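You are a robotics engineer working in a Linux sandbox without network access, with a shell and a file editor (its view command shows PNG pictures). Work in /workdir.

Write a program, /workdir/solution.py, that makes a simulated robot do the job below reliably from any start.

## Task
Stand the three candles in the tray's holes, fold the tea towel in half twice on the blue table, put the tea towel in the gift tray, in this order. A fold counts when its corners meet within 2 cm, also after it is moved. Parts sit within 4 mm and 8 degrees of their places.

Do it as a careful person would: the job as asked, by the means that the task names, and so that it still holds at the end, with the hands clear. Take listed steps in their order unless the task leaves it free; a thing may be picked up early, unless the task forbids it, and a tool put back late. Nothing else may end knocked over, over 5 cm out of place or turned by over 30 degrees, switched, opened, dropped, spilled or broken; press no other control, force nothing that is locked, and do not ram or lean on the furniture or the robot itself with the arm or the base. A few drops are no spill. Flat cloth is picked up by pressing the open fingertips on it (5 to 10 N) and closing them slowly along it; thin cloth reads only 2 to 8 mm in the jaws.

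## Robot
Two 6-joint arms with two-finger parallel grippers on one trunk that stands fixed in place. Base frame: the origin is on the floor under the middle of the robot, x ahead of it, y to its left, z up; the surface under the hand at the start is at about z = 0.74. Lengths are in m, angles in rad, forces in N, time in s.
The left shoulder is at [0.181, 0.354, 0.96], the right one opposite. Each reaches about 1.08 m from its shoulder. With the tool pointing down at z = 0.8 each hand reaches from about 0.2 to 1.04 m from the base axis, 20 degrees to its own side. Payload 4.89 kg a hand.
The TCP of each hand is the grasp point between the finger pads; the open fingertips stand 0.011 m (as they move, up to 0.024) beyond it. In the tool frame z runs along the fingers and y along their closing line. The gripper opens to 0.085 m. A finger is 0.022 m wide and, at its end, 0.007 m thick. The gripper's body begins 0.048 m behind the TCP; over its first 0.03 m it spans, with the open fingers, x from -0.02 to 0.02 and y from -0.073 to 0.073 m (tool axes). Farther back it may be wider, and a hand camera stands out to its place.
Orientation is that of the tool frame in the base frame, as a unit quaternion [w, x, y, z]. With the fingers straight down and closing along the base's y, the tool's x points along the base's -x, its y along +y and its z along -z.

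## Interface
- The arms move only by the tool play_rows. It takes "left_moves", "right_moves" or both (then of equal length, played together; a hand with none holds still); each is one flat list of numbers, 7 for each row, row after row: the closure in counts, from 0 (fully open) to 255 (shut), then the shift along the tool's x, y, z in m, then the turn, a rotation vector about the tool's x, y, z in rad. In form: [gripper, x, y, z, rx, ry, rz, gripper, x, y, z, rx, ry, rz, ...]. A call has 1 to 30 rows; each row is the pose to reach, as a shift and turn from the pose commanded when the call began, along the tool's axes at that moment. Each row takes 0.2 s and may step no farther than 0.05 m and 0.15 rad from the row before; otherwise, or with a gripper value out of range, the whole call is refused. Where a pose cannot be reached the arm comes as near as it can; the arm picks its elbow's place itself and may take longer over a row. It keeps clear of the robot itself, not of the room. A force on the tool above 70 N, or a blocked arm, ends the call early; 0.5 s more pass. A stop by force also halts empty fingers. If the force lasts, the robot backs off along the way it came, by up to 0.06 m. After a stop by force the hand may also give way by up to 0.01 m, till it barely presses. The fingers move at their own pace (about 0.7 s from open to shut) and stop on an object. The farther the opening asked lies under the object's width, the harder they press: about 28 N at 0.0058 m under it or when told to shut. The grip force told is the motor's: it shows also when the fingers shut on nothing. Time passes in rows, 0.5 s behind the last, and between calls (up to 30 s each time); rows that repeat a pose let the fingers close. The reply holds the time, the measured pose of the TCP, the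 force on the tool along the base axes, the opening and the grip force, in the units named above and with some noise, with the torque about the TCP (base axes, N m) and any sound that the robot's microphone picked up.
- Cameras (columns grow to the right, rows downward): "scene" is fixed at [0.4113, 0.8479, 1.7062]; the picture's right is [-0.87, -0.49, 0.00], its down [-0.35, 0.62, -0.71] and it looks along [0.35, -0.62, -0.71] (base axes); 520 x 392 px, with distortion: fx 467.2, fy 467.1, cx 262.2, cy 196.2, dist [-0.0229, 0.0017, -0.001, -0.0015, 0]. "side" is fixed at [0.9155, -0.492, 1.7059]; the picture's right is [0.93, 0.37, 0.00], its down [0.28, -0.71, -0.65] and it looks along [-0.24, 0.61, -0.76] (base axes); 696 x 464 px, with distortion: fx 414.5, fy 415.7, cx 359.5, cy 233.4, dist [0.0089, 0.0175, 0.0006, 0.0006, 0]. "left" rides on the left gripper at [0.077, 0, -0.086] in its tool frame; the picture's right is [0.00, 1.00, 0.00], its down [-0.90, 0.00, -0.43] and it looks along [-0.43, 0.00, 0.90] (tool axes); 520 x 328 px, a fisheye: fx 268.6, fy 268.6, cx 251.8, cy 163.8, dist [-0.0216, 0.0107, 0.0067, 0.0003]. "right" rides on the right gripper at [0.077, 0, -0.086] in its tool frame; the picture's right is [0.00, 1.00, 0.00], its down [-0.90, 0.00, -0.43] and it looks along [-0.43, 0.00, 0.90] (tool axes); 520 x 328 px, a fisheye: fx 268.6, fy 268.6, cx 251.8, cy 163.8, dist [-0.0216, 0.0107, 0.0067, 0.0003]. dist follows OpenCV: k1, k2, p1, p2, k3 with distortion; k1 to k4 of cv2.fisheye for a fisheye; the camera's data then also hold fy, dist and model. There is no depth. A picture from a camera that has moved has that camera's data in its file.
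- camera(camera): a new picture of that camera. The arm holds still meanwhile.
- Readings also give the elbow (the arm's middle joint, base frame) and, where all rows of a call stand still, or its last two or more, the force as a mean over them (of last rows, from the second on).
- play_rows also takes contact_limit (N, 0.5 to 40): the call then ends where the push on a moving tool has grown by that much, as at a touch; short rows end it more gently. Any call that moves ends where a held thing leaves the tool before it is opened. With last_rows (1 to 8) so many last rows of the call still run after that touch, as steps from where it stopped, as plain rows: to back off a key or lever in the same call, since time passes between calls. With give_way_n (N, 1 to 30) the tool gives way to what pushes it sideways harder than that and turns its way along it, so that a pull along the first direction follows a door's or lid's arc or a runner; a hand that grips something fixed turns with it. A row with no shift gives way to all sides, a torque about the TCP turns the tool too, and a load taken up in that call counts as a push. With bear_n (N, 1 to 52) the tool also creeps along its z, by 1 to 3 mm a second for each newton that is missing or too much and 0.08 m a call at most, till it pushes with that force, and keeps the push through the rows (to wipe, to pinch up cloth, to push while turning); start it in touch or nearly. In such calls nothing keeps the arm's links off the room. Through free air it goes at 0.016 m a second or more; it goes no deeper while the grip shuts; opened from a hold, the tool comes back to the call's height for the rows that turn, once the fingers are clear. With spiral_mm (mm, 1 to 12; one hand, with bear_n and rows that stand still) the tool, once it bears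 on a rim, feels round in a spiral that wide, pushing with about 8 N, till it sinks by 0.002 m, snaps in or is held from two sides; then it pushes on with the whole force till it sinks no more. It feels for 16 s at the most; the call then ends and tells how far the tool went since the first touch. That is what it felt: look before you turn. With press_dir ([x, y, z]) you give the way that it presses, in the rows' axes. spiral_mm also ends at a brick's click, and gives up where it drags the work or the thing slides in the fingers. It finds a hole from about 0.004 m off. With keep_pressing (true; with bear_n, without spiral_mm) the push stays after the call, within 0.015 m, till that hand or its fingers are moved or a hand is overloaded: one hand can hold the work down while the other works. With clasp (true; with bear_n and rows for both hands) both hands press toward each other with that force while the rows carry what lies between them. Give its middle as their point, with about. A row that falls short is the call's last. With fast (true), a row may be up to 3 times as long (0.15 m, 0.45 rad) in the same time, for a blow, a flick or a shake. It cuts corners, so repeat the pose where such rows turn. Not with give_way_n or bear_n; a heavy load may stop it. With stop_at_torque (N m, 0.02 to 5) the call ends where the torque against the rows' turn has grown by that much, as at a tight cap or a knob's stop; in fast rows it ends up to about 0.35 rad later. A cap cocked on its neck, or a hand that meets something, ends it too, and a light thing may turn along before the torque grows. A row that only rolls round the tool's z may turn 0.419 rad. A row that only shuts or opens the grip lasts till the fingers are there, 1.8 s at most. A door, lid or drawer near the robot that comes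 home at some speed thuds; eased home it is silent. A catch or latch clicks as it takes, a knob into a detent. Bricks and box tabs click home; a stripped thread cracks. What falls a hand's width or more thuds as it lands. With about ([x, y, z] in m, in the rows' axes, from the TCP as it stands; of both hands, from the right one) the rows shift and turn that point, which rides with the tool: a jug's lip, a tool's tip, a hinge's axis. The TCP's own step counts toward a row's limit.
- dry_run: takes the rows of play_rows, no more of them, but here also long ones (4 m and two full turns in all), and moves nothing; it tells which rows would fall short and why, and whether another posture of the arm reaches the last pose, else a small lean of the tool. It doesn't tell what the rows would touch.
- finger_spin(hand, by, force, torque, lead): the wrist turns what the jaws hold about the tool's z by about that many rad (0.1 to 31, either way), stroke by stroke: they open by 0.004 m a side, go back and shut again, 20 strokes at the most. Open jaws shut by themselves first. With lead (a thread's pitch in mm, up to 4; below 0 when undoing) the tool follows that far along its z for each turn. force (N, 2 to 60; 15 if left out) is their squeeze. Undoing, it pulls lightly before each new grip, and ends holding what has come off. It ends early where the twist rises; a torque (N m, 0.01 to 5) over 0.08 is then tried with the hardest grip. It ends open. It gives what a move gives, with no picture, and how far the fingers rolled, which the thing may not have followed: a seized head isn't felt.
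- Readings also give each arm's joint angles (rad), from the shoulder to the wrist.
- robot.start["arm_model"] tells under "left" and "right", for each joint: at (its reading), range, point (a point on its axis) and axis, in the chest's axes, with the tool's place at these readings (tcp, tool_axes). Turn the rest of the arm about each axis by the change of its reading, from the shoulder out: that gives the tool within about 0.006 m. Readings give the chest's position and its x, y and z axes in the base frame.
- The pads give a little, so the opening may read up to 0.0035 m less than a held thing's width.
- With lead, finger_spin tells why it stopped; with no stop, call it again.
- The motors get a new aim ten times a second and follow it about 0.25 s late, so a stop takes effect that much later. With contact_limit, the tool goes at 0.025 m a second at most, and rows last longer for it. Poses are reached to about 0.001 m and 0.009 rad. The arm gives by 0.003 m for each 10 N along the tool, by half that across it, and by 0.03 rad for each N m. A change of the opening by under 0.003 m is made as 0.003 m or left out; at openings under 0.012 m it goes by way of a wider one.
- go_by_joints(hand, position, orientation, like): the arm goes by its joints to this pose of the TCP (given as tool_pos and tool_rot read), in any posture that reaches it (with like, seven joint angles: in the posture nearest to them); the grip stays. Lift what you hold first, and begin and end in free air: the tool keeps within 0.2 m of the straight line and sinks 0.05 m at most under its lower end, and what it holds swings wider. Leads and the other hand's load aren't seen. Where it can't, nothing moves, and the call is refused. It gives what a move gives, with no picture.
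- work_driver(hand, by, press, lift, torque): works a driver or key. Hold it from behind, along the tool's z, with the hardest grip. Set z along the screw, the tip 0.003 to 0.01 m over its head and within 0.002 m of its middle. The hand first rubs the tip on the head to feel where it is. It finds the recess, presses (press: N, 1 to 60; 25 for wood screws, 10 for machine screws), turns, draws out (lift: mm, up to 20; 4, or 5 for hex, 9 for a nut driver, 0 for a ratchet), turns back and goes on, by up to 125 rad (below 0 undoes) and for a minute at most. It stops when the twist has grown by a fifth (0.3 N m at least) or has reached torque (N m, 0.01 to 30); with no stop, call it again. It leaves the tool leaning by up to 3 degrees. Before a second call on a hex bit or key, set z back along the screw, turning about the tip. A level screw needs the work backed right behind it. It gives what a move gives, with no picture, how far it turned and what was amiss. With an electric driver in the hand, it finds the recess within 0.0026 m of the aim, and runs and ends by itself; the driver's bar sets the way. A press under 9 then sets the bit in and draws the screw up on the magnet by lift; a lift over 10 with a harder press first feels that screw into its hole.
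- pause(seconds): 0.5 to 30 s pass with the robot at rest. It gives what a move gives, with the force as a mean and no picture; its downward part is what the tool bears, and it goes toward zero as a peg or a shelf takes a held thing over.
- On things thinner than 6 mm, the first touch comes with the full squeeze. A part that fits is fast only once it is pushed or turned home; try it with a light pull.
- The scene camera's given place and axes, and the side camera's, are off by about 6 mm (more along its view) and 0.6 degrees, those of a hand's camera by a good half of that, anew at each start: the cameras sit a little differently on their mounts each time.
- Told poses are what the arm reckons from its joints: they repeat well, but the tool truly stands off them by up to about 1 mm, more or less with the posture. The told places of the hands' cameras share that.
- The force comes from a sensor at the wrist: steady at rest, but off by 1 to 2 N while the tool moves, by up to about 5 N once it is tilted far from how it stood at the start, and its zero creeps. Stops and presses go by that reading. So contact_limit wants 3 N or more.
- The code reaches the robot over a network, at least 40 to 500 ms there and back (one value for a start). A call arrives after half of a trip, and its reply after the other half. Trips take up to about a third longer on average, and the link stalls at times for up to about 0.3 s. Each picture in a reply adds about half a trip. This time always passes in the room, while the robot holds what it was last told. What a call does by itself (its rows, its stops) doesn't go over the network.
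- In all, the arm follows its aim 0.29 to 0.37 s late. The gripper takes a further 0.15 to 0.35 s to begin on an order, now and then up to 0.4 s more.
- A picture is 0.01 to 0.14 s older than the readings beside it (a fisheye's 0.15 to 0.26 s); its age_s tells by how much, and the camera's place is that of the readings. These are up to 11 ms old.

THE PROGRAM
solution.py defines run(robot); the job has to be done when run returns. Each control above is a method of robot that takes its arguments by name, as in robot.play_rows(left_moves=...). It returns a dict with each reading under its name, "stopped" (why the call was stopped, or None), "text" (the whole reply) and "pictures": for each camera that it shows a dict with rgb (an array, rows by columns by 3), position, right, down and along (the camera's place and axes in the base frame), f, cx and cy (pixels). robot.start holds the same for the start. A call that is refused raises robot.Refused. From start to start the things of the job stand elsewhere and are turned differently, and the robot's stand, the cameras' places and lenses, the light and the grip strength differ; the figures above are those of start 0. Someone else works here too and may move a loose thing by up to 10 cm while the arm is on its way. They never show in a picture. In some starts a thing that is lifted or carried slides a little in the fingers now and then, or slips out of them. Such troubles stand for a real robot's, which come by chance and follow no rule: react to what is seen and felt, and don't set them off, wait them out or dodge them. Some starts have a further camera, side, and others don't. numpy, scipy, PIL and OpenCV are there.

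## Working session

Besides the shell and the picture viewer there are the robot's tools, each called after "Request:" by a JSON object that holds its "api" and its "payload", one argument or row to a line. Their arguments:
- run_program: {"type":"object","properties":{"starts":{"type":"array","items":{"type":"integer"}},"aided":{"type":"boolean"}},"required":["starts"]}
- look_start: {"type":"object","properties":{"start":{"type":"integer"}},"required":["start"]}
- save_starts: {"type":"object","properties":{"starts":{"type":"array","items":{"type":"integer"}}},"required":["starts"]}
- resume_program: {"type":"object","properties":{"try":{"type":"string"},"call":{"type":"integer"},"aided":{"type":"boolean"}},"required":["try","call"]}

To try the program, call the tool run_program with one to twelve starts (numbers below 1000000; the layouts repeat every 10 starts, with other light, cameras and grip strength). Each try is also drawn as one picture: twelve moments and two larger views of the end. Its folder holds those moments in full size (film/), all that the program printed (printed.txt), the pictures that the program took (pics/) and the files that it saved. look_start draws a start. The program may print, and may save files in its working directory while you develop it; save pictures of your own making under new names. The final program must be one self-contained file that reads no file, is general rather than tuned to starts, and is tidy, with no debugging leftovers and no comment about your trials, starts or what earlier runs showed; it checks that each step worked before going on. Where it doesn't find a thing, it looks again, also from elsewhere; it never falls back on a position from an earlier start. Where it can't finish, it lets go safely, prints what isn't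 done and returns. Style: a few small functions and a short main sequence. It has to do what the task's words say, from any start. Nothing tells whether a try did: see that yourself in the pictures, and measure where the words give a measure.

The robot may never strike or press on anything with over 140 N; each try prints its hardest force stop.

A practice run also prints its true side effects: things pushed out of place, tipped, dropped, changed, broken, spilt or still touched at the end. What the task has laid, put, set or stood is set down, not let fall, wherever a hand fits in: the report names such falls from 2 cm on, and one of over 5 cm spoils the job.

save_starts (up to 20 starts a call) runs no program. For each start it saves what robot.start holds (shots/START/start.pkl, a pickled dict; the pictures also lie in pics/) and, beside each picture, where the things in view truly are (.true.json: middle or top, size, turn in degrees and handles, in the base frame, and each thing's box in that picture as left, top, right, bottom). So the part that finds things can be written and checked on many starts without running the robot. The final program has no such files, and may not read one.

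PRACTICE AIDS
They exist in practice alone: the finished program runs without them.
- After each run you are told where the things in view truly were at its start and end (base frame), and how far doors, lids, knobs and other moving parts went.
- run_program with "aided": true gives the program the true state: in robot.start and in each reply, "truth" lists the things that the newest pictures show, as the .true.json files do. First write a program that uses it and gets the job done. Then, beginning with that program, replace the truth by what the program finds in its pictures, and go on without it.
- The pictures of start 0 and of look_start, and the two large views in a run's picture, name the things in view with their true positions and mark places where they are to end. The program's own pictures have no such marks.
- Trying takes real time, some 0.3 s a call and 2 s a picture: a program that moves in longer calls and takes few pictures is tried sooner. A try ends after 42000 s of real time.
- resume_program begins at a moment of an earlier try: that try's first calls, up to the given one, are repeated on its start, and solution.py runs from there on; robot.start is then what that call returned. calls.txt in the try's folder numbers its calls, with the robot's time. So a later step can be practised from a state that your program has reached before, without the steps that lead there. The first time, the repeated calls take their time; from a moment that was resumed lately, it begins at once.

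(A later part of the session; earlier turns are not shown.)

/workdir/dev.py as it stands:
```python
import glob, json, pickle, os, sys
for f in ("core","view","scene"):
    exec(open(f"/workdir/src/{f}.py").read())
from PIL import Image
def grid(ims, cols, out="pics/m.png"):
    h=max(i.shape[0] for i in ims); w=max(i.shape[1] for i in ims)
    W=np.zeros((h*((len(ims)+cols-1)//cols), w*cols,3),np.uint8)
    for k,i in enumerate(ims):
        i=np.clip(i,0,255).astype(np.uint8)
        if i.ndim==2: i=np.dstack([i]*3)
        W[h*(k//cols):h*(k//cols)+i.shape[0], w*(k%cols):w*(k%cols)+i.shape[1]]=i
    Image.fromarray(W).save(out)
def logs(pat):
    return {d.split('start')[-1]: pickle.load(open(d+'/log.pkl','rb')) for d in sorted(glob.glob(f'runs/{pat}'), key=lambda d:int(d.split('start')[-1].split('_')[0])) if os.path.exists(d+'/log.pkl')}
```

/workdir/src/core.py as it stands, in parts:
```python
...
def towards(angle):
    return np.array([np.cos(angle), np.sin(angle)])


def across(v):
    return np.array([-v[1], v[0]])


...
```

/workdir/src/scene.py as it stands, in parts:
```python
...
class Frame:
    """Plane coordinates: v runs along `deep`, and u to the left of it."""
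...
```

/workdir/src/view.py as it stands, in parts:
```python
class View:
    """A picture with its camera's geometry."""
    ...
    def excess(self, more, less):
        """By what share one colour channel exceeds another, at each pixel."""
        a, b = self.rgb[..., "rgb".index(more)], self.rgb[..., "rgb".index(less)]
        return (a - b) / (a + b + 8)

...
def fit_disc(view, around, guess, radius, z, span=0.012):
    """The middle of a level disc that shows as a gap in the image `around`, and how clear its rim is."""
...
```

Request:
{"api": "run_program", "payload": {
  "starts": [20,21,22,23,24,25,26,27,28,29],
  "aided": true
}}

```text
start 20: the program crashed; ended at 44 s after 27 calls; force stops 0; side effects: none; picture: runs/007_start20/film.png
truly, at the start (base frame, m): amber candle middle [0.885, 0.536, 0.775], turned 33.0 degrees; amber candle middle [0.749, 0.362, 0.775], turned -16.0 degrees; amber candle middle [0.906, 0.397, 0.775], turned 48.0 degrees; tea towel middle [0.901, 0.202, 0.765], its own corners [[1.019, 0.278, 0.741], [0.942, 0.158, 0.741], [0.789, 0.153, 0.741], [0.863, 0.262, 0.792]], 23% lying open; blue table top [0.98, 0.12, 0.74], turned -90.0 degrees; gift tray top [0.825, -0.215, 0.745], turned -90.0 degrees
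truly, at the end (base frame, m): amber candle middle [0.885, 0.536, 0.775], turned 33.0 degrees; amber candle middle [1.01, -0.29, 0.78], turned -66.0 degrees; amber candle middle [0.906, 0.397, 0.775], turned 48.0 degrees; tea towel middle [0.901, 0.202, 0.765], its own corners [[1.019, 0.278, 0.741], [0.942, 0.158, 0.741], [0.789, 0.153, 0.741], [0.863, 0.262, 0.792]], 23% lying open; blue table top [0.98, 0.12, 0.74], turned -90.0 degrees; gift tray top [0.825, -0.215, 0.745], turned -90.0 degrees; gift tray middle [0.865, -0.215, 0.76], turned -90.0 degrees; ribbon spool middle [1.232, -0.288, 0.75], turned -95.0 degrees; washi tape roll middle [1.259, -0.374, 0.747], turned -88.0 degrees; block stamp middle [1.258, -0.458, 0.752], turned -87.0 degrees
Traceback (most recent call last):
  File "solution.py", line 605, in run
    print(place_candles(arms, scene))
          ~~~~~~~~~~~~~^^^^^^^^^^^^^
  File "solution.py", line 578, in place_candles
    spot = sight_candle(arms, scene, "left", spot)
  File "solution.py", line 505, in sight_candle
    go(arms, hand, pose)
    ~~^^^^^^^^^^^^^^^^^^
  File "solution.py", line 436, in go
    ways = {hand: route(arms, hand, goal)}
                  ~~~~~^^^^^^^^^^^^^^^^^^
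  File "solution.py", line 430, in route
    return way + ([raised(goal, CLEAR_Z)] if goal[2] < CLEAR_Z - 0.01 else []) + [goal]
                                             ~~~~^^^
TypeError: 'NoneType' object is not subscriptable

start 21: the program ran to its end; ended at 88 s after 44 calls; force stops 0; side effects: none; picture: runs/007_start21/film.png
truly, at the start (base frame, m): amber candle middle [0.776, -0.135, 0.775], turned -27.0 degrees; amber candle middle [0.883, -0.255, 0.775], turned -168.0 degrees; amber candle middle [0.828, -0.33, 0.775], turned 164.0 degrees; tea towel middle [0.634, -0.41, 0.765], its own corners [[0.774, -0.461, 0.741], [0.638, -0.466, 0.741], [0.543, -0.347, 0.746], [0.672, -0.27, 0.741]], 25% lying open; blue table top [0.707, -0.608, 0.74], turned -135.0 degrees; gift tray top [0.36, -0.735, 0.745], turned -135.0 degrees; gift tray middle [0.389, -0.764, 0.76], turned -135.0 degrees
truly, at the end (base frame, m): amber candle middle [0.439, -0.919, 0.78], turned -102.0 degrees; amber candle middle [0.544, -0.815, 0.78], turned 142.0 degrees; amber candle middle [0.492, -0.867, 0.78], turned 112.0 degrees; tea towel middle [0.634, -0.41, 0.765], its own corners [[0.774, -0.461, 0.741], [0.638, -0.466, 0.741], [0.543, -0.347, 0.746], [0.672, -0.27, 0.741]], 25% lying open; blue table top [0.707, -0.608, 0.74], turned -135.0 degrees; gift tray top [0.361, -0.736, 0.745], turned -135.0 degrees; gift tray middle [0.389, -0.764, 0.76], turned -135.0 degrees; ribbon spool middle [0.596, -1.075, 0.75], turned -140.0 degrees; washi tape roll middle [0.555, -1.155, 0.747], turned -133.0 degrees; block stamp middle [0.495, -1.214, 0.752], turned -132.0 degrees
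True

start 22: the program ran to its end; ended at 147 s after 70 calls; force stops 0; side effects: none; picture: runs/007_start22/film.png
truly, at the start (base frame, m): amber candle middle [0.776, 0.403, 0.775], turned -129.0 degrees; amber candle middle [0.91, 0.201, 0.775], turned -69.0 degrees; amber candle middle [0.666, 0.258, 0.775], turned 165.0 degrees; tea towel middle [0.846, 0.015, 0.764], its own corners [[0.977, 0.08, 0.741], [0.869, -0.035, 0.741], [0.717, -0.025, 0.741], [0.857, 0.107, 0.764]], 23% lying open; blue table top [0.93, -0.03, 0.74], turned -90.0 degrees; gift tray top [0.775, -0.365, 0.745], turned -90.0 degrees; gift tray middle [0.815, -0.365, 0.76], turned -90.0 degrees
truly, at the end (base frame, m): amber candle middle [0.951, -0.362, 0.78], turned 173.0 degrees; amber candle middle [0.949, -0.436, 0.78], turned -118.0 degrees; amber candle middle [0.953, -0.288, 0.78], turned 125.0 degrees; tea towel middle [0.846, 0.015, 0.764], its own corners [[0.977, 0.08, 0.741], [0.869, -0.035, 0.741], [0.717, -0.025, 0.741], [0.857, 0.107, 0.764]], 23% lying open; blue table top [0.93, -0.03, 0.74], turned -90.0 degrees; gift tray top [0.768, -0.357, 0.745], turned -92.0 degrees; gift tray middle [0.808, -0.358, 0.76], turned -92.0 degrees; ribbon spool middle [1.182, -0.438, 0.75], turned -95.0 degrees; washi tape roll middle [1.209, -0.524, 0.747], turned -88.0 degrees; block stamp middle [1.208, -0.608, 0.752], turned -87.0 degrees
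True

start 23: the program ran to its end; ended at 131 s after 71 calls; force stops 0; side effects: none; picture: runs/007_start23/film.png
truly, at the start (base frame, m): amber candle middle [0.85, 0.51, 0.775], turned -94.0 degrees; amber candle middle [0.977, 0.351, 0.775], turned 175.0 degrees; amber candle middle [0.702, 0.506, 0.775], turned 164.0 degrees; tea towel middle [0.73, 0.155, 0.764], its own corners [[0.851, 0.257, 0.741], [0.782, 0.121, 0.741], [0.623, 0.076, 0.741], [0.681, 0.262, 0.751]], 27% lying open; blue table top [0.93, 0.07, 0.74], turned -90.0 degrees; gift tray top [0.775, -0.265, 0.745], turned -90.0 degrees; gift tray middle [0.815, -0.265, 0.76], turned -90.0 degrees
truly, at the end (base frame, m): amber candle middle [0.96, -0.191, 0.78], turned -142.0 degrees; amber candle middle [0.96, -0.266, 0.78], turned 134.0 degrees; amber candle middle [0.96, -0.339, 0.78], turned 103.0 degrees; tea towel middle [0.73, 0.155, 0.764], its own corners [[0.851, 0.257, 0.741], [0.782, 0.121, 0.741], [0.623, 0.076, 0.741], [0.681, 0.262, 0.751]], 27% lying open; blue table top [0.93, 0.07, 0.74], turned -90.0 degrees; gift tray top [0.775, -0.265, 0.745], turned -90.0 degrees; gift tray middle [0.815, -0.265, 0.76], turned -90.0 degrees; ribbon spool middle [1.182, -0.338, 0.75], turned -95.0 degrees; washi tape roll middle [1.209, -0.424, 0.747], turned -88.0 degrees; block stamp middle [1.208, -0.508, 0.752], turned -87.0 degrees
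True

start 24: the program crashed; ended at 122 s after 63 calls; force stops 0; side effects: none; picture: runs/007_start24/film.png
truly, at the start (base frame, m): amber candle middle [0.827, 0.371, 0.775], turned -161.0 degrees; amber candle middle [0.921, 0.363, 0.775], turned -11.0 degrees; amber candle middle [0.768, 0.184, 0.775], turned -103.0 degrees; tea towel middle [0.946, 0.028, 0.765], its own corners [[1.045, 0.14, 0.741], [0.991, 0.003, 0.741], [0.846, -0.046, 0.741], [0.916, 0.082, 0.798]], 22% lying open; blue table top [1.03, -0.03, 0.74], turned -90.0 degrees; gift tray top [0.875, -0.365, 0.745], turned -90.0 degrees
truly, at the end (base frame, m): amber candle middle [1.052, -0.359, 0.78], turned 141.0 degrees; amber candle middle [0.782, 0.096, 0.775], turned -31.0 degrees; amber candle middle [1.054, -0.433, 0.78], turned -144.0 degrees; tea towel middle [0.946, 0.028, 0.765], its own corners [[1.045, 0.14, 0.741], [0.991, 0.003, 0.741], [0.846, -0.046, 0.741], [0.916, 0.082, 0.798]], 22% lying open; blue table top [1.03, -0.03, 0.74], turned -90.0 degrees; gift tray top [0.869, -0.358, 0.745], turned -91.0 degrees; gift tray middle [0.909, -0.358, 0.76], turned -91.0 degrees; ribbon spool middle [1.282, -0.438, 0.75], turned -95.0 degrees; washi tape roll middle [1.309, -0.524, 0.747], turned -88.0 degrees; block stamp middle [1.308, -0.608, 0.752], turned -87.0 degrees
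Traceback (most recent call last):
  File "solution.py", line 605, in run
    print(place_candles(arms, scene))
          ~~~~~~~~~~~~~^^^^^^^^^^^^^
  File "solution.py", line 578, in place_candles
    spot = sight_candle(arms, scene, "left", spot)
  File "solution.py", line 505, in sight_candle
    go(arms, hand, pose)
    ~~^^^^^^^^^^^^^^^^^^
  File "solution.py", line 436, in go
    ways = {hand: route(arms, hand, goal)}
                  ~~~~~^^^^^^^^^^^^^^^^^^
  File "solution.py", line 430, in route
    return way + ([raised(goal, CLEAR_Z)] if goal[2] < CLEAR_Z - 0.01 else []) + [goal]
                                             ~~~~^^^
TypeError: 'NoneType' object is not subscriptable

start 25: the program ran to its end; ended at 155 s after 87 calls; force stops 0; side effects: none; picture: runs/007_start25/film.png
truly, at the start (base frame, m): amber candle middle [0.794, 0.244, 0.775], turned 112.0 degrees; amber candle middle [0.681, 0.401, 0.775], turned 148.0 degrees; amber candle middle [0.9, 0.286, 0.775], turned -167.0 degrees; tea towel middle [0.816, 0.042, 0.763], its own corners [[0.943, 0.12, 0.741], [0.861, -0.001, 0.741], [0.704, -0.03, 0.741], [0.783, 0.123, 0.758]], 23% lying open; blue table top [0.93, -0.03, 0.74], turned -90.0 degrees; gift tray top [0.775, -0.365, 0.745], turned -90.0 degrees; gift tray middle [0.815, -0.365, 0.76], turned -90.0 degrees
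truly, at the end (base frame, m): amber candle middle [0.955, -0.436, 0.78], turned 62.0 degrees; amber candle middle [0.96, -0.29, 0.78], turned 95.0 degrees; amber candle middle [0.957, -0.363, 0.78], turned 146.0 degrees; tea towel middle [0.816, 0.042, 0.763], its own corners [[0.943, 0.12, 0.741], [0.861, -0.001, 0.741], [0.704, -0.03, 0.741], [0.783, 0.123, 0.758]], 23% lying open; blue table top [0.93, -0.03, 0.74], turned -90.0 degrees; gift tray top [0.773, -0.36, 0.745], turned -91.0 degrees; gift tray middle [0.813, -0.36, 0.76], turned -91.0 degrees; ribbon spool middle [1.182, -0.438, 0.75], turned -95.0 degrees; washi tape roll middle [1.209, -0.524, 0.747], turned -88.0 degrees; block stamp middle [1.208, -0.608, 0.752], turned -87.0 degrees
True

start 26: the program ran to its end; ended at 135 s after 65 calls; force stops 0; side effects: none; picture: runs/007_start26/film.png
truly, at the start (base frame, m): amber candle middle [0.86, 0.249, 0.775], turned -47.0 degrees; amber candle middle [0.982, 0.297, 0.775], turned 72.0 degrees; amber candle middle [0.778, 0.225, 0.775], turned -70.0 degrees; tea towel middle [0.774, -0.097, 0.763], its own corners [[0.892, -0.006, 0.741], [0.829, -0.136, 0.741], [0.655, -0.16, 0.741], [0.755, -0.02, 0.774]], 24% lying open; blue table top [0.93, -0.13, 0.74], turned -90.0 degrees; gift tray top [0.775, -0.465, 0.745], turned -90.0 degrees; gift tray middle [0.815, -0.465, 0.76], turned -90.0 degrees
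truly, at the end (base frame, m): amber candle middle [0.955, -0.536, 0.78], turned -106.0 degrees; amber candle middle [0.743, 0.197, 0.762], turned 20.0 degrees; amber candle middle [0.607, 0.074, 0.762], turned 27.0 degrees; tea towel middle [0.774, -0.097, 0.763], its own corners [[0.892, -0.006, 0.741], [0.829, -0.136, 0.741], [0.655, -0.16, 0.741], [0.755, -0.02, 0.774]], 24% lying open; blue table top [0.93, -0.13, 0.74], turned -90.0 degrees; gift tray top [0.773, -0.46, 0.745], turned -91.0 degrees
False

start 27: the program ran to its end; ended at 136 s after 59 calls; force stops 0; side effects: none; picture: runs/007_start27/film.png
truly, at the start (base frame, m): amber candle middle [0.839, 0.218, 0.775], turned 136.0 degrees; amber candle middle [0.713, 0.261, 0.775], turned 138.0 degrees; amber candle middle [0.827, 0.315, 0.775], turned -84.0 degrees; tea towel middle [0.836, 0.011, 0.764], its own corners [[0.957, 0.085, 0.741], [0.861, -0.041, 0.741], [0.731, -0.012, 0.741], [0.823, 0.061, 0.79]], 23% lying open; blue table top [0.98, -0.08, 0.74], turned -90.0 degrees; gift tray top [0.825, -0.415, 0.745], turned -90.0 degrees
truly, at the end (base frame, m): amber candle middle [1.01, -0.409, 0.78], turned 100.0 degrees; amber candle middle [1.006, -0.483, 0.78], turned 94.0 degrees; amber candle middle [0.79, 0.151, 0.762], turned -115.0 degrees; tea towel middle [0.836, 0.01, 0.763], its own corners [[0.957, 0.085, 0.741], [0.861, -0.041, 0.741], [0.731, -0.012, 0.741], [0.821, 0.058, 0.79]], 23% lying open; blue table top [0.98, -0.08, 0.74], turned -90.0 degrees; gift tray top [0.825, -0.404, 0.745], turned -92.0 degrees
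False

start 28: the program crashed; ended at 7 s after 5 calls; force stops 0; side effects: none; picture: runs/007_start28/film.png
truly, at the start (base frame, m): amber candle middle [0.829, 0.578, 0.775], turned 94.0 degrees; amber candle middle [0.913, 0.55, 0.775], turned 41.0 degrees; amber candle middle [0.778, 0.49, 0.775], turned 105.0 degrees; tea towel middle [0.855, 0.067, 0.762], its own corners [[0.979, 0.164, 0.741], [0.894, 0.039, 0.741], [0.728, 0.017, 0.741], [0.807, 0.142, 0.768]], 23% lying open; blue table top [0.98, 0.07, 0.74], turned -90.0 degrees; gift tray top [0.825, -0.265, 0.745], turned -90.0 degrees
truly, at the end (base frame, m): amber candle middle [0.829, 0.578, 0.775], turned 94.0 degrees; amber candle middle [0.913, 0.55, 0.775], turned 41.0 degrees; amber candle middle [0.778, 0.49, 0.775], turned 105.0 degrees; tea towel middle [0.855, 0.067, 0.762], its own corners [[0.979, 0.164, 0.741], [0.894, 0.039, 0.741], [0.728, 0.017, 0.741], [0.807, 0.142, 0.768]], 23% lying open; blue table top [0.98, 0.07, 0.74], turned -90.0 degrees; gift tray top [0.825, -0.265, 0.745], turned -90.0 degrees; gift tray middle [0.865, -0.265, 0.76], turned -90.0 degrees; ribbon spool middle [1.232, -0.338, 0.75], turned -95.0 degrees; washi tape roll middle [1.259, -0.424, 0.747], turned -88.0 degrees; block stamp middle [1.258, -0.508, 0.752], turned -87.0 degrees
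Traceback (most recent call last):
  File "solution.py", line 605, in run
    print(place_candles(arms, scene))
          ~~~~~~~~~~~~~^^^^^^^^^^^^^
  File "solution.py", line 578, in place_candles
    spot = sight_candle(arms, scene, "left", spot)
  File "solution.py", line 505, in sight_candle
    go(arms, hand, pose)
    ~~^^^^^^^^^^^^^^^^^^
  File "solution.py", line 436, in go
    ways = {hand: route(arms, hand, goal)}
                  ~~~~~^^^^^^^^^^^^^^^^^^
  File "solution.py", line 430, in route
    return way + ([raised(goal, CLEAR_Z)] if goal[2] < CLEAR_Z - 0.01 else []) + [goal]
                                             ~~~~^^^
TypeError: 'NoneType' object is not subscriptable

start 29: the program ran to its end; ended at 159 s after 82 calls; force stops 0; side effects: none; picture: runs/007_start29/film.png
truly, at the start (base frame, m): amber candle middle [0.64, 0.277, 0.775], turned 176.0 degrees; amber candle middle [1.047, 0.446, 0.775], turned -91.0 degrees; amber candle middle [0.898, 0.38, 0.775], turned 147.0 degrees; tea towel middle [0.75, 0.089, 0.763], its own corners [[0.891, 0.159, 0.741], [0.775, 0.043, 0.741], [0.642, 0.102, 0.741], [0.65, 0.223, 0.741]], 27% lying open; blue table top [0.93, 0.07, 0.74], turned -90.0 degrees; gift tray top [0.775, -0.265, 0.745], turned -90.0 degrees; gift tray middle [0.815, -0.265, 0.76], turned -90.0 degrees
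truly, at the end (base frame, m): amber candle middle [0.64, 0.277, 0.775], turned 176.0 degrees; amber candle middle [0.96, -0.258, 0.78], turned -143.0 degrees; amber candle middle [0.959, -0.332, 0.78], turned 97.0 degrees; tea towel middle [0.75, 0.089, 0.763], its own corners [[0.891, 0.159, 0.741], [0.775, 0.043, 0.741], [0.642, 0.102, 0.741], [0.65, 0.223, 0.741]], 27% lying open; blue table top [0.93, 0.07, 0.74], turned -90.0 degrees; gift tray top [0.775, -0.258, 0.745], turned -90.0 degrees
False
```

```bash
cd /workdir; sed -n '3,12p' runs/007_start22/log.txt | cut -c1-420; echo; grep -h SHORT runs/007_*/log.txt | cut -c1-330; for s in 26 27 28 29; do echo == $s; grep -v 'holes\|spiral\|lowered' runs/007_start$s/log.txt | cut -c1-170; done
```

```text
#10 [60s clk 14.4] grasped [0.9091 0.2011] for [0.74  0.165] height 0.823 l:[ 0.909  0.201  0.803 -0.251 -0.002] w=0.0441 F=[-0.1 -0.6  0.3]
#11 [71s clk 16.6] carried l:[ 0.74   0.165  0.821 -0.356 -0.002] w=0.0441 F=[ 0.3 -0.2 -1.4]
#12 [79s clk 18.3] lowered stopped in row 1 (left hand): the force  l:[ 0.74   0.165  0.803 -0.356 -0.002] w=0.0441 F=[-0.5  0.   1. ]
#20 [124s clk 30.6] grasped [0.7409 0.1635] for [ 0.9585 -0.4387] height 0.903 r:[0.74  0.163 0.805 0.709 0.054] w=0.0435 F=[0.4 0.1 0.3]
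#22 [156s clk 36.4] carried r:[ 0.958 -0.439  0.846 -0.018  0.05 ] w=0.0435 F=[ 0.3 -0.3 -1.6]
#24 [171s clk 39.0] lowered stopped in row 1 (right hand): the force r:[ 0.959 -0.438  0.812 -0.018  0.05 ] w=0.0435 F=[ 0.1 -0.1  0.2]
#25 [285s clk 56.4] spiral the right tool went since the first touch: [-0.0047, 0.0022, -0.0003] r:[ 0.954 -0.437  0.812 -0.018  0.054] w=0.0435 F=[-0.2 -0.2  6.5]
#29 [306s clk 61.0] holes [(array([ 0.966 , -0.4442]), np.float32(0.1360266)), (array([ 0.9569, -0.3632]), np.float32(0.9032586)), (array([ 0.9588, -0.2895]), np.float32(0.7031832))]
#34 [335s clk 68.5] grasped [0.7753 0.4038] for [0.72  0.185] height 0.823 l:[ 0.776  0.404  0.804 -0.026  0.006] w=0.0441 F=[-0.2 -0.2  0.4]
#35 [347s clk 70.8] carried l:[ 0.72   0.186  0.821 -0.342  0.005] w=0.0441 F=[-0.1  0.3 -1.3]

#58 [486s clk 116.1] SHORT right 0.429 stopped in row 5 (right hand): the held thing left the tool; the commanded pose is now the measured one stopped in row 5 (right hand): the held thing left the tool; the commanded pose is now the measured one r:[0.806 0.062 0.9   0.573 0.455] w=0.0300 F=[ 0.4 -0.1 -0.9]
#12 [89s clk 23.6] SHORT right 0.616 stopped in row 5 (right hand): the held thing left the tool; the commanded pose is now the measured one stopped in row 5 (right hand): the held thing left the tool; the commanded pose is now the measured one r:[0.789 0.176 0.904 0.677 0.299] w=0.0299 F=[ 0.2 -0.1  0.5]
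#57 [485s clk 123.2] SHORT right 0.544 stopped in row 6 (right hand): the held thing left the tool; the commanded pose is now the measured one stopped in row 6 (right hand): the held thing left the tool; the commanded pose is now the measured one r:[0.792 0.055 0.901 0.572 0.049] w=0.0299 F=[ 0.  -0.4  0.5]
#51 [498s clk 126.0] SHORT right 0.508 stopped in row 5 (right hand): the held thing left the tool; the commanded pose is now the measured one stopped in row 5 (right hand): the held thing left the tool; the commanded pose is now the measured one r:[0.766 0.107 0.897 0.644 0.249] w=0.0301 F=[ 0.4 -0.2 -0.4]
#58 [406s clk 105.6] SHORT right 0.177 stopped in row 5 (right hand): the held thing left the tool; the commanded pose is now the measured one stopped in row 5 (right hand): the held thing left the tool; the commanded pose is now the measured one r:[ 0.848 -0.125  0.858  0.363  0.102] w=0.0300 F=[-0.6  0.6  1. ]
== 26
#3 [22s clk 4.3] table [ 0.5799 -0.1219] -0.006 candles [array([0.7759, 0.2253]), array([0.8568, 0.2493]), array([0.9772, 0.2973])] mount {'left': array([0.0001, 0.0015, 
#11 [81s clk 21.8] grasped [0.7777 0.2251] for [ 0.9591 -0.5384] height 0.903 r:[0.778 0.225 0.804 0.732 0.302] w=0.0441 F=[0.3 0.2 0.1]
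#12 [89s clk 23.6] SHORT right 0.616 stopped in row 5 (right hand): the held thing left the tool; the commanded pose is now the measured one stopped in row 5 (right hand)
#12 [89s clk 23.6] carried r:[0.789 0.176 0.904 0.677 0.299] w=0.0299 F=[ 0.2 -0.1  0.5]
#22 [148s clk 40.1] grasped [0.8576 0.2487] for [0.7516 0.1519] height 0.823 l:[ 0.857  0.248  0.803 -0.216  0.002] w=0.0441 F=[0.1 0.3 1.1]
#23 [159s clk 42.2] carried l:[ 0.751  0.152  0.82  -0.374 -0.002] w=0.0441 F=[ 0.   0.5 -0.6]
#32 [226s clk 58.4] grasped [0.7529 0.1515] for [ 0.9588 -0.5382] height 0.903 r:[0.751 0.151 0.804 0.694 0.051] w=0.0435 F=[ 0.4 -0.7  0.7]
#34 [261s clk 65.0] carried r:[ 0.959 -0.538  0.847 -0.126  0.052] w=0.0435 F=[ 0.4 -0.3 -1.7]
#46 [427s clk 100.6] grasped [0.9793 0.2965] for [0.7615 0.1419] height 0.823 l:[ 0.979  0.295  0.806 -0.138  0.154] w=0.0435 F=[-0.2  0.3  1.2]
#47 [435s clk 103.3] carried l:[ 0.761  0.14   0.823 -0.379  0.152] w=0.0435 F=[ 0.1  0.  -1. ]
#56 [480s clk 121.1] grasped [0.7631 0.14  ] for [ 0.9571 -0.4633] height 0.903 r:[0.764 0.141 0.801 0.671 0.046] w=0.0441 F=[-0.2 -0.8  0.9]
#57 [485s clk 123.2] SHORT right 0.544 stopped in row 6 (right hand): the held thing left the tool; the commanded pose is now the measured one stopped in row 6 (right han
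#57 [485s clk 123.2] carried r:[0.792 0.055 0.901 0.572 0.049] w=0.0299 F=[ 0.  -0.4  0.5]
#65 [521s clk 133.9] candles []
== 27
#3 [13s clk 2.4] table [ 0.6258 -0.0862] 0.011 candles [array([0.8272, 0.3134]), array([0.7146, 0.2583]), array([0.8396, 0.2154])] mount {'left': array([0.0011, 0.0019, 0
#11 [69s clk 19.3] grasped [0.7091 0.2594] for [ 1.007  -0.4882] height 0.903 r:[0.71  0.26  0.803 0.806 0.249] w=0.0439 F=[ 0.7 -0.6 -0.1]
#13 [104s clk 26.3] carried r:[ 1.007 -0.489  0.847 -0.07   0.249] w=0.0436 F=[-0.5 -0.3 -1.9]
#26 [289s clk 63.8] grasped [0.8356 0.217 ] for [ 1.0039 -0.4156] height 0.903 r:[0.831 0.218 0.801 0.689 0.455] w=0.0436 F=[ 0.8 -1.2 -0.5]
#28 [315s clk 70.0] carried r:[ 1.003 -0.414  0.842  0.011  0.452] w=0.0436 F=[-0.4 -0.5 -2.3]
#40 [440s clk 106.3] grasped [0.8261 0.3146] for [0.7329 0.1693] height 0.823 l:[ 0.826  0.315  0.804 -0.134  0.   ] w=0.0439 F=[-0.   0.1  0.5]
#41 [448s clk 108.5] carried l:[ 0.732  0.169  0.821 -0.36  -0.002] w=0.0436 F=[ 0.5  0.1 -1.4]
#50 [489s clk 124.1] grasped [0.7306 0.1674] for [ 1.0086 -0.3363] height 0.903 r:[0.732 0.167 0.797 0.72  0.245] w=0.0439 F=[ 0.7 -0.7  0. ]
#51 [498s clk 126.0] SHORT right 0.508 stopped in row 5 (right hand): the held thing left the tool; the commanded pose is now the measured one stopped in row 5 (right han
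#51 [498s clk 126.0] carried r:[0.766 0.107 0.897 0.644 0.249] w=0.0301 F=[ 0.4 -0.2 -0.4]
#59 [528s clk 135.4] candles []
== 28
#3 [13s clk 2.2] table [0.63   0.0725] 0.000 candles [array([0.7772, 0.4913]), array([0.8275, 0.5785]), array([0.9117, 0.5506]), array([ 1.1875, -0.4695])] mount {'left':
== 29
#3 [16s clk 2.5] table [0.58 0.08] -0.000 candles [array([0.898 , 0.3816]), array([1.0459, 0.4483])] mount {'left': array([0.0016, 0.0013, 0.    ]), 'right': array([0.000
#10 [60s clk 15.2] grasped [0.8971 0.3799] for [ 0.81 -0.07] height 0.903 l:[ 0.897  0.38   0.803 -0.048 -0.002] w=0.0437 F=[0.1 0.2 0.4]
#11 [82s clk 19.7] carried l:[ 0.81  -0.07   0.821 -0.574  0.002] w=0.0437 F=[-0.1  0.6 -1.6]
#20 [147s clk 36.8] grasped [ 0.8101 -0.0713] for [ 0.9575 -0.3367] height 0.858 r:[ 0.81  -0.072  0.803  0.435  0.05 ] w=0.0440 F=[-0.  -0.1  1.1]
#21 [162s clk 39.9] carried r:[ 0.958 -0.337  0.847  0.094  0.054] w=0.0440 F=[ 0.  -0.1 -0.4]
#32 [235s clk 58.3] grasped [1.0467 0.4464] for [ 0.81 -0.07] height 0.903 l:[1.049 0.444 0.802 0.019 0.399] w=0.0300 F=[-0.4  0.6  0.1]
#32 [235s clk 58.3] carried l:[1.049 0.444 0.802 0.019 0.399] w=0.0300 F=[-0.4  0.6  0.1]
#42 [283s clk 70.0] candles [array([0.9743, 0.4469])]
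#47 [321s clk 81.5] grasped [0.9753 0.4451] for [ 0.81 -0.07] height 0.903 l:[0.978 0.443 0.803 0.02  0.1  ] w=0.0437 F=[-0.   0.9  0.9]
#48 [346s clk 86.4] carried l:[ 0.807 -0.071  0.82  -0.589  0.1  ] w=0.0437 F=[ 0.2  0.3 -1.5]
#57 [401s clk 104.0] grasped [ 0.8044 -0.0703] for [ 0.958  -0.2629] height 0.858 r:[ 0.804 -0.069  0.804  0.443  0.101] w=0.0440 F=[ 0.8 -0.4  0.7]
#58 [406s clk 105.6] SHORT right 0.177 stopped in row 5 (right hand): the held thing left the tool; the commanded pose is now the measured one stopped in row 5 (right han
#58 [406s clk 105.6] carried r:[ 0.848 -0.125  0.858  0.363  0.102] w=0.0300 F=[-0.6  0.6  1. ]
#66 [436s clk 115.5] candles [array([ 0.8029, -0.0656])]
#71 [458s clk 124.7] grasped [ 0.8041 -0.0679] for [ 0.9575 -0.2631] height 0.858 r:[ 0.805 -0.068  0.803  0.444  0.05 ] w=0.0437 F=[0.6 0.1 1.3]
#72 [472s clk 128.5] carried r:[ 0.958 -0.263  0.846  0.174  0.05 ] w=0.0437 F=[0.3 0.4 0.3]
#82 [582s clk 157.9] candles []
```

```bash
cd /workdir; grep -h -A1 'lowered.* r:' runs/007_*/log.txt | grep 'lowered\|spiral' | sed -E 's/.*(lowered|spiral)/\1/; s/stopped in row.*force//; s/the right tool went since the first touch//; s/w=.*//' | awk '{printf "%s%s", (/^lowered/?"\n":" "), $0}' | cut -c1-150; cat >> dev.py <<'E'
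def views(d):
    out=[]
    with open(f'runs/{d}/views.pkl' if not d.startswith('runs') else d+'/views.pkl','rb') as f:
        while True:
            try: e=pickle.load(f)
            except EOFError: return out
            e['pic']['rgb']=cv2.imdecode(e['pic']['rgb'],1); e['view']=View(e['pic'],e['shift']); out.append(e)
def true_table(es):
    t=[x for e in es for x in (e['truth'] or []) if x['name']=='blue table'][0]; d=towards(np.radians(t['yaw']+90))
    T=Frame(np.array(t['top'][:2])-0.34*d,d); T.length=1.3; T.depth=.7; return T
def label(im,t):
    im=np.ascontiguousarray(np.clip(im,0,255).astype(np.uint8)); cv2.putText(im,str(t),(3,12),0,0.45,(0,0,0),3); cv2.putText(im,str(t),(3,12),0,0.45,(255,255,0),1); return im
E
python3 - <<'E'
from dev import *
ims=[]
for s,calls in ((26,(13,58,64)),(27,(52,58)),(29,(2,59,81)),(22,(23,))):
    for e in views(f'007_start{s}'):
        if e['call'] in calls: ims.append(label(e['pic']['rgb'],f"{s} {e['call']} {e['hand']}"))
grid(ims,3)
E
```

```text
lowered  r:[ 1.009 -0.29   0.807  0.139  0.249] 
lowered  r:[ 0.438 -0.917  0.809 -0.923  0.002] 
lowered  r:[ 0.49  -0.864  0.808 -0.801 -0.003] 
lowered  r:[ 0.542 -0.812  0.806 -0.683 -0.001] 
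lowered  r:[ 0.959 -0.438  0.812 -0.018  0.05 ]  spiral : [-0.0047, 0.0022, -0.0003] r:[ 0.954 -0.437  0.812 -0.018  0.054] 
lowered  r:[ 0.957 -0.361  0.834  0.062  0.046]  spiral : [0.0018, 0.0004, -0.0197] | stopped in row 2 (right hand): it sank and bears again, or is he
lowered  r:[ 0.957 -0.289  0.822  0.146  0.048]  spiral : [-0.0057, 0.002, 0.0001] r:[ 0.952 -0.287  0.822  0.146  0.05 ] 
lowered  r:[ 0.959 -0.339  0.809  0.09   0.048] 
lowered  r:[ 0.958 -0.266  0.81   0.174  0.051] 
lowered  r:[ 0.959 -0.192  0.808  0.249  0.159] 
lowered  r:[ 1.057 -0.438  0.808 -0.015  0.45 ] 
lowered  r:[ 1.058 -0.364  0.831  0.051  0.456]  spiral : [-0.005, 0.0036, -0.0008] r:[ 1.053 -0.36   0.816  0.049  0.452] 
lowered  r:[ 0.958 -0.439  0.817 -0.023  0.401]  spiral : [-0.0054, 0.0024, -0.0011] r:[ 0.953 -0.436  0.816 -0.022  0.403] 
lowered  r:[ 0.956 -0.362  0.81   0.06   0.002] 
lowered  r:[ 0.957 -0.289  0.81   0.146  0.042] 
lowered  r:[ 0.959 -0.538  0.819 -0.126  0.054]  spiral : [-0.0051, 0.0027, -0.0002] r:[ 0.954 -0.536  0.819 -0.126  0.056] 
lowered  r:[ 1.008 -0.489  0.826 -0.07   0.249]  spiral : [-0.0052, 0.0019, -0.0035] r:[ 1.002 -0.487  0.805 -0.071  0.251] 
lowered  r:[ 1.003 -0.413  0.83   0.011  0.45 ]  spiral : [0.0021, 0.0058, -0.0001] r:[ 1.005 -0.408  0.81   0.013  0.452] 
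lowered  r:[ 0.958 -0.337  0.808  0.096  0.052] 
lowered  r:[ 0.958 -0.263  0.814  0.174  0.052]  spiral : [0.0017, 0.0052, 0.0] r:[ 0.96  -0.258  0.814  0.176  0.049] 
```

View /workdir/pics/m.png

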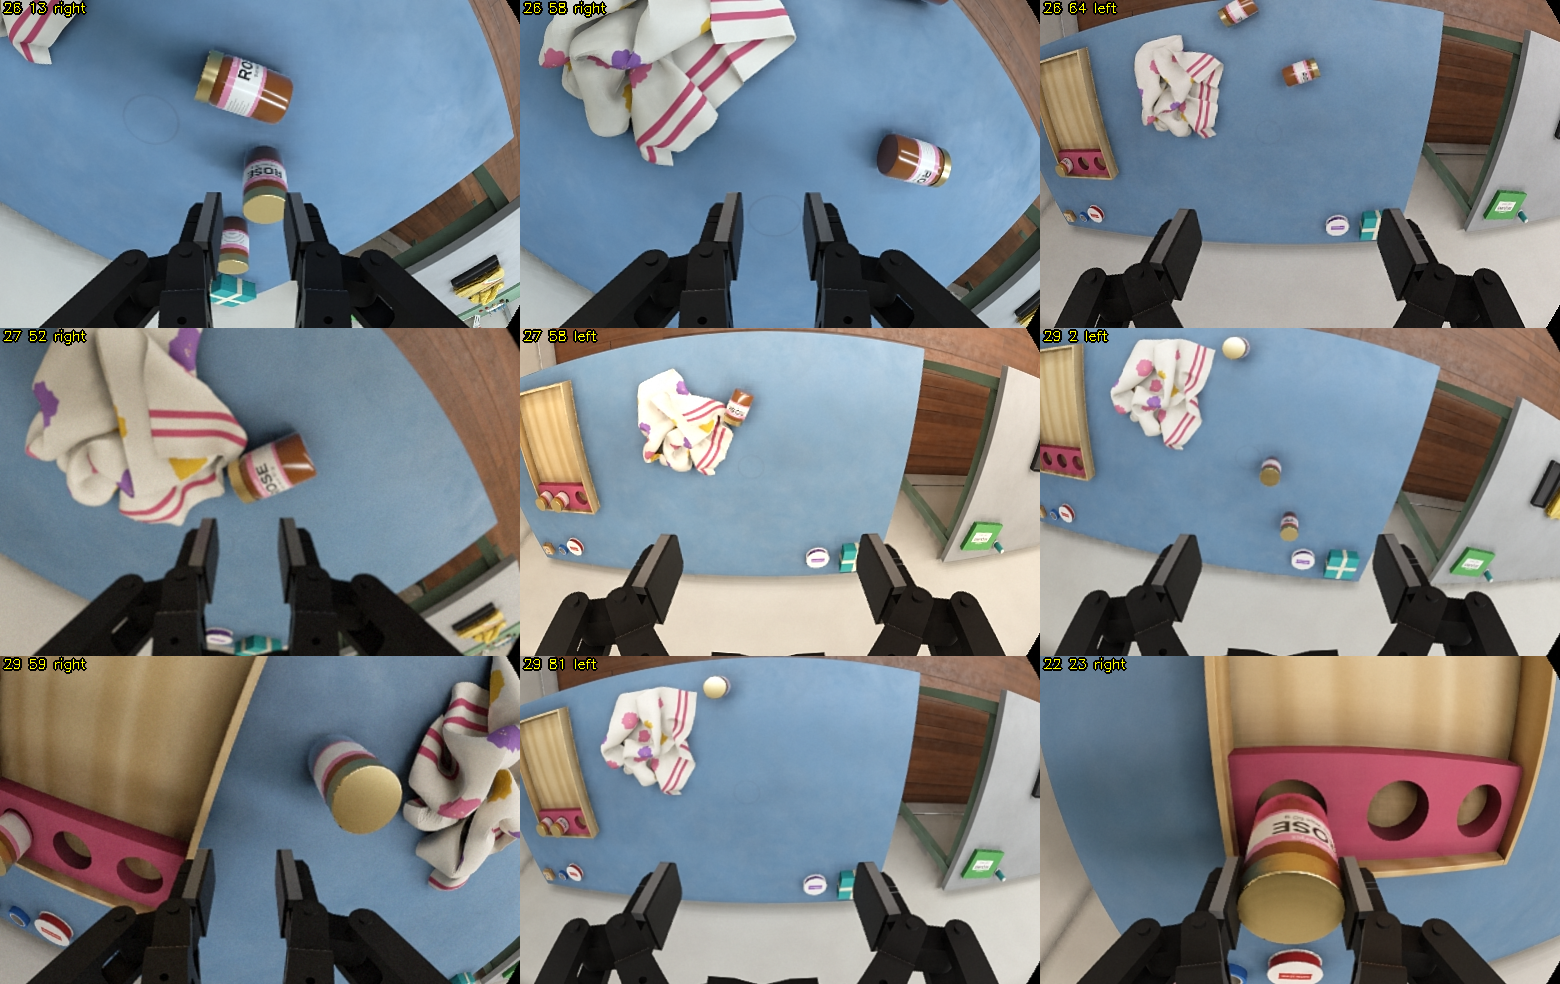

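```bash
cd /workdir; python3 - <<'E'
from dev import *
ims=[]
for d in sorted(glob.glob('runs/007_*')):
    for e in views(d):
        if e['hand']=='right' and 0.04<e['widths']['right']<0.05:
            p=e['poses']['right']; v=e['view']
            c=min([np.array(c['centre']) for c in e['truth'] if 'candle' in c['name']],key=lambda c:np.linalg.norm(c-p[:3]))
            t=[x for x in e['truth'] if 'candle' in x['name'] and x['centre']==list(c)][0]
            rel=c-p[:3]; f=towards(p[3])
            gold=-np.clip(v.excess('g','b'),0,.2)/.2
            fits=[(fit_disc(v,gold,p[:2],0.0215,p[2]+dz,0.004),dz) for dz in np.arange(-0.014,0.016,0.001)]
            (q,cl),dz=max(fits,key=lambda f:f[0][1])
            print(d[-2:],e['call'],f"tilt {p[4]:.2f} true fwd {rel[:2]@f*1000:.1f} side {rel[:2]@across(f)*1000:.1f} top {rel[2]*1000+35.5:.1f} lean {t['tilt']} | fit fwd {(q-p[:2])@f*1000:.1f} side {(q-p[:2])@across(f)*1000:.1f} top {dz*1000:.0f} cl {cl:.2f}")
            ims.append(label(e['pic']['rgb'][90:,150:360],f"{d[-2:]} {e['call']}"))
grid(ims,7)
E
```

```text
20 22 tilt 0.25 true fwd 1.4 side -0.9 top 8.9 lean 0 | fit fwd -1.4 side -0.3 top 8 cl 0.54
21 13 tilt 0.00 true fwd 2.8 side 0.0 top 7.3 lean 0 | fit fwd 5.1 side 0.1 top 2 cl 0.57
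21 26 tilt -0.00 true fwd 3.2 side -0.4 top 7.3 lean 0 | fit fwd -6.4 side 0.3 top 10 cl 0.56
21 39 tilt 0.00 true fwd 3.1 side -0.7 top 9.2 lean 0 | fit fwd -1.2 side -0.5 top 9 cl 0.56
22 23 tilt 0.05 true fwd 1.5 side -0.4 top 3.0 lean 0 | fit fwd 4.6 side -0.6 top -2 cl 0.57
22 46 tilt 0.05 true fwd -2.6 side -0.2 top 1.5 lean 0 | fit fwd 1.0 side -0.7 top -4 cl 0.60
22 64 tilt 0.05 true fwd 0.2 side -0.5 top -5.0 lean 1 | fit fwd -0.2 side 0.3 top -8 cl 0.59
23 22 tilt 0.05 true fwd 1.5 side -0.2 top 7.5 lean 0 | fit fwd -1.7 side -0.1 top 8 cl 0.63
23 44 tilt 0.05 true fwd 1.6 side 0.4 top 6.1 lean 0 | fit fwd -0.4 side -0.2 top 6 cl 0.54
23 66 tilt 0.16 true fwd 1.6 side 0.1 top 9.1 lean 0 | fit fwd -1.3 side 0.5 top 8 cl 0.58
24 14 tilt 0.45 true fwd 3.5 side 0.5 top 9.0 lean 0 | fit fwd -0.0 side 2.4 top -11 cl 0.48
24 36 tilt 0.46 true fwd -0.6 side -0.3 top 0.6 lean 0 | fit fwd -3.1 side 1.0 top -2 cl 0.35
25 14 tilt 0.40 true fwd 2.7 side -0.0 top -1.7 lean 0 | fit fwd -0.3 side -0.3 top -3 cl 0.50
25 56 tilt 0.00 true fwd 0.6 side -0.6 top 5.4 lean 0 | fit fwd -4.8 side 0.8 top 7 cl 0.57
25 82 tilt 0.04 true fwd 3.4 side -0.2 top 4.9 lean 1 | fit fwd -4.9 side -0.1 top 9 cl 0.59
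26 35 tilt 0.05 true fwd 2.4 side -0.1 top -4.4 lean 0 | fit fwd -4.3 side 0.3 top -2 cl 0.65
27 14 tilt 0.25 true fwd 3.9 side -0.7 top 6.7 lean 0 | fit fwd -0.9 side -0.1 top 6 cl 0.44
27 29 tilt 0.45 true fwd 5.9 side -0.6 top 3.4 lean 0 | fit fwd -1.6 side 0.0 top -14 cl 0.45
29 22 tilt 0.05 true fwd 2.0 side -0.4 top 8.8 lean 0 | fit fwd -4.8 side 0.5 top 11 cl 0.62
29 73 tilt 0.05 true fwd 1.2 side 0.2 top 2.3 lean 0 | fit fwd 1.8 side -0.0 top -1 cl 0.57
```

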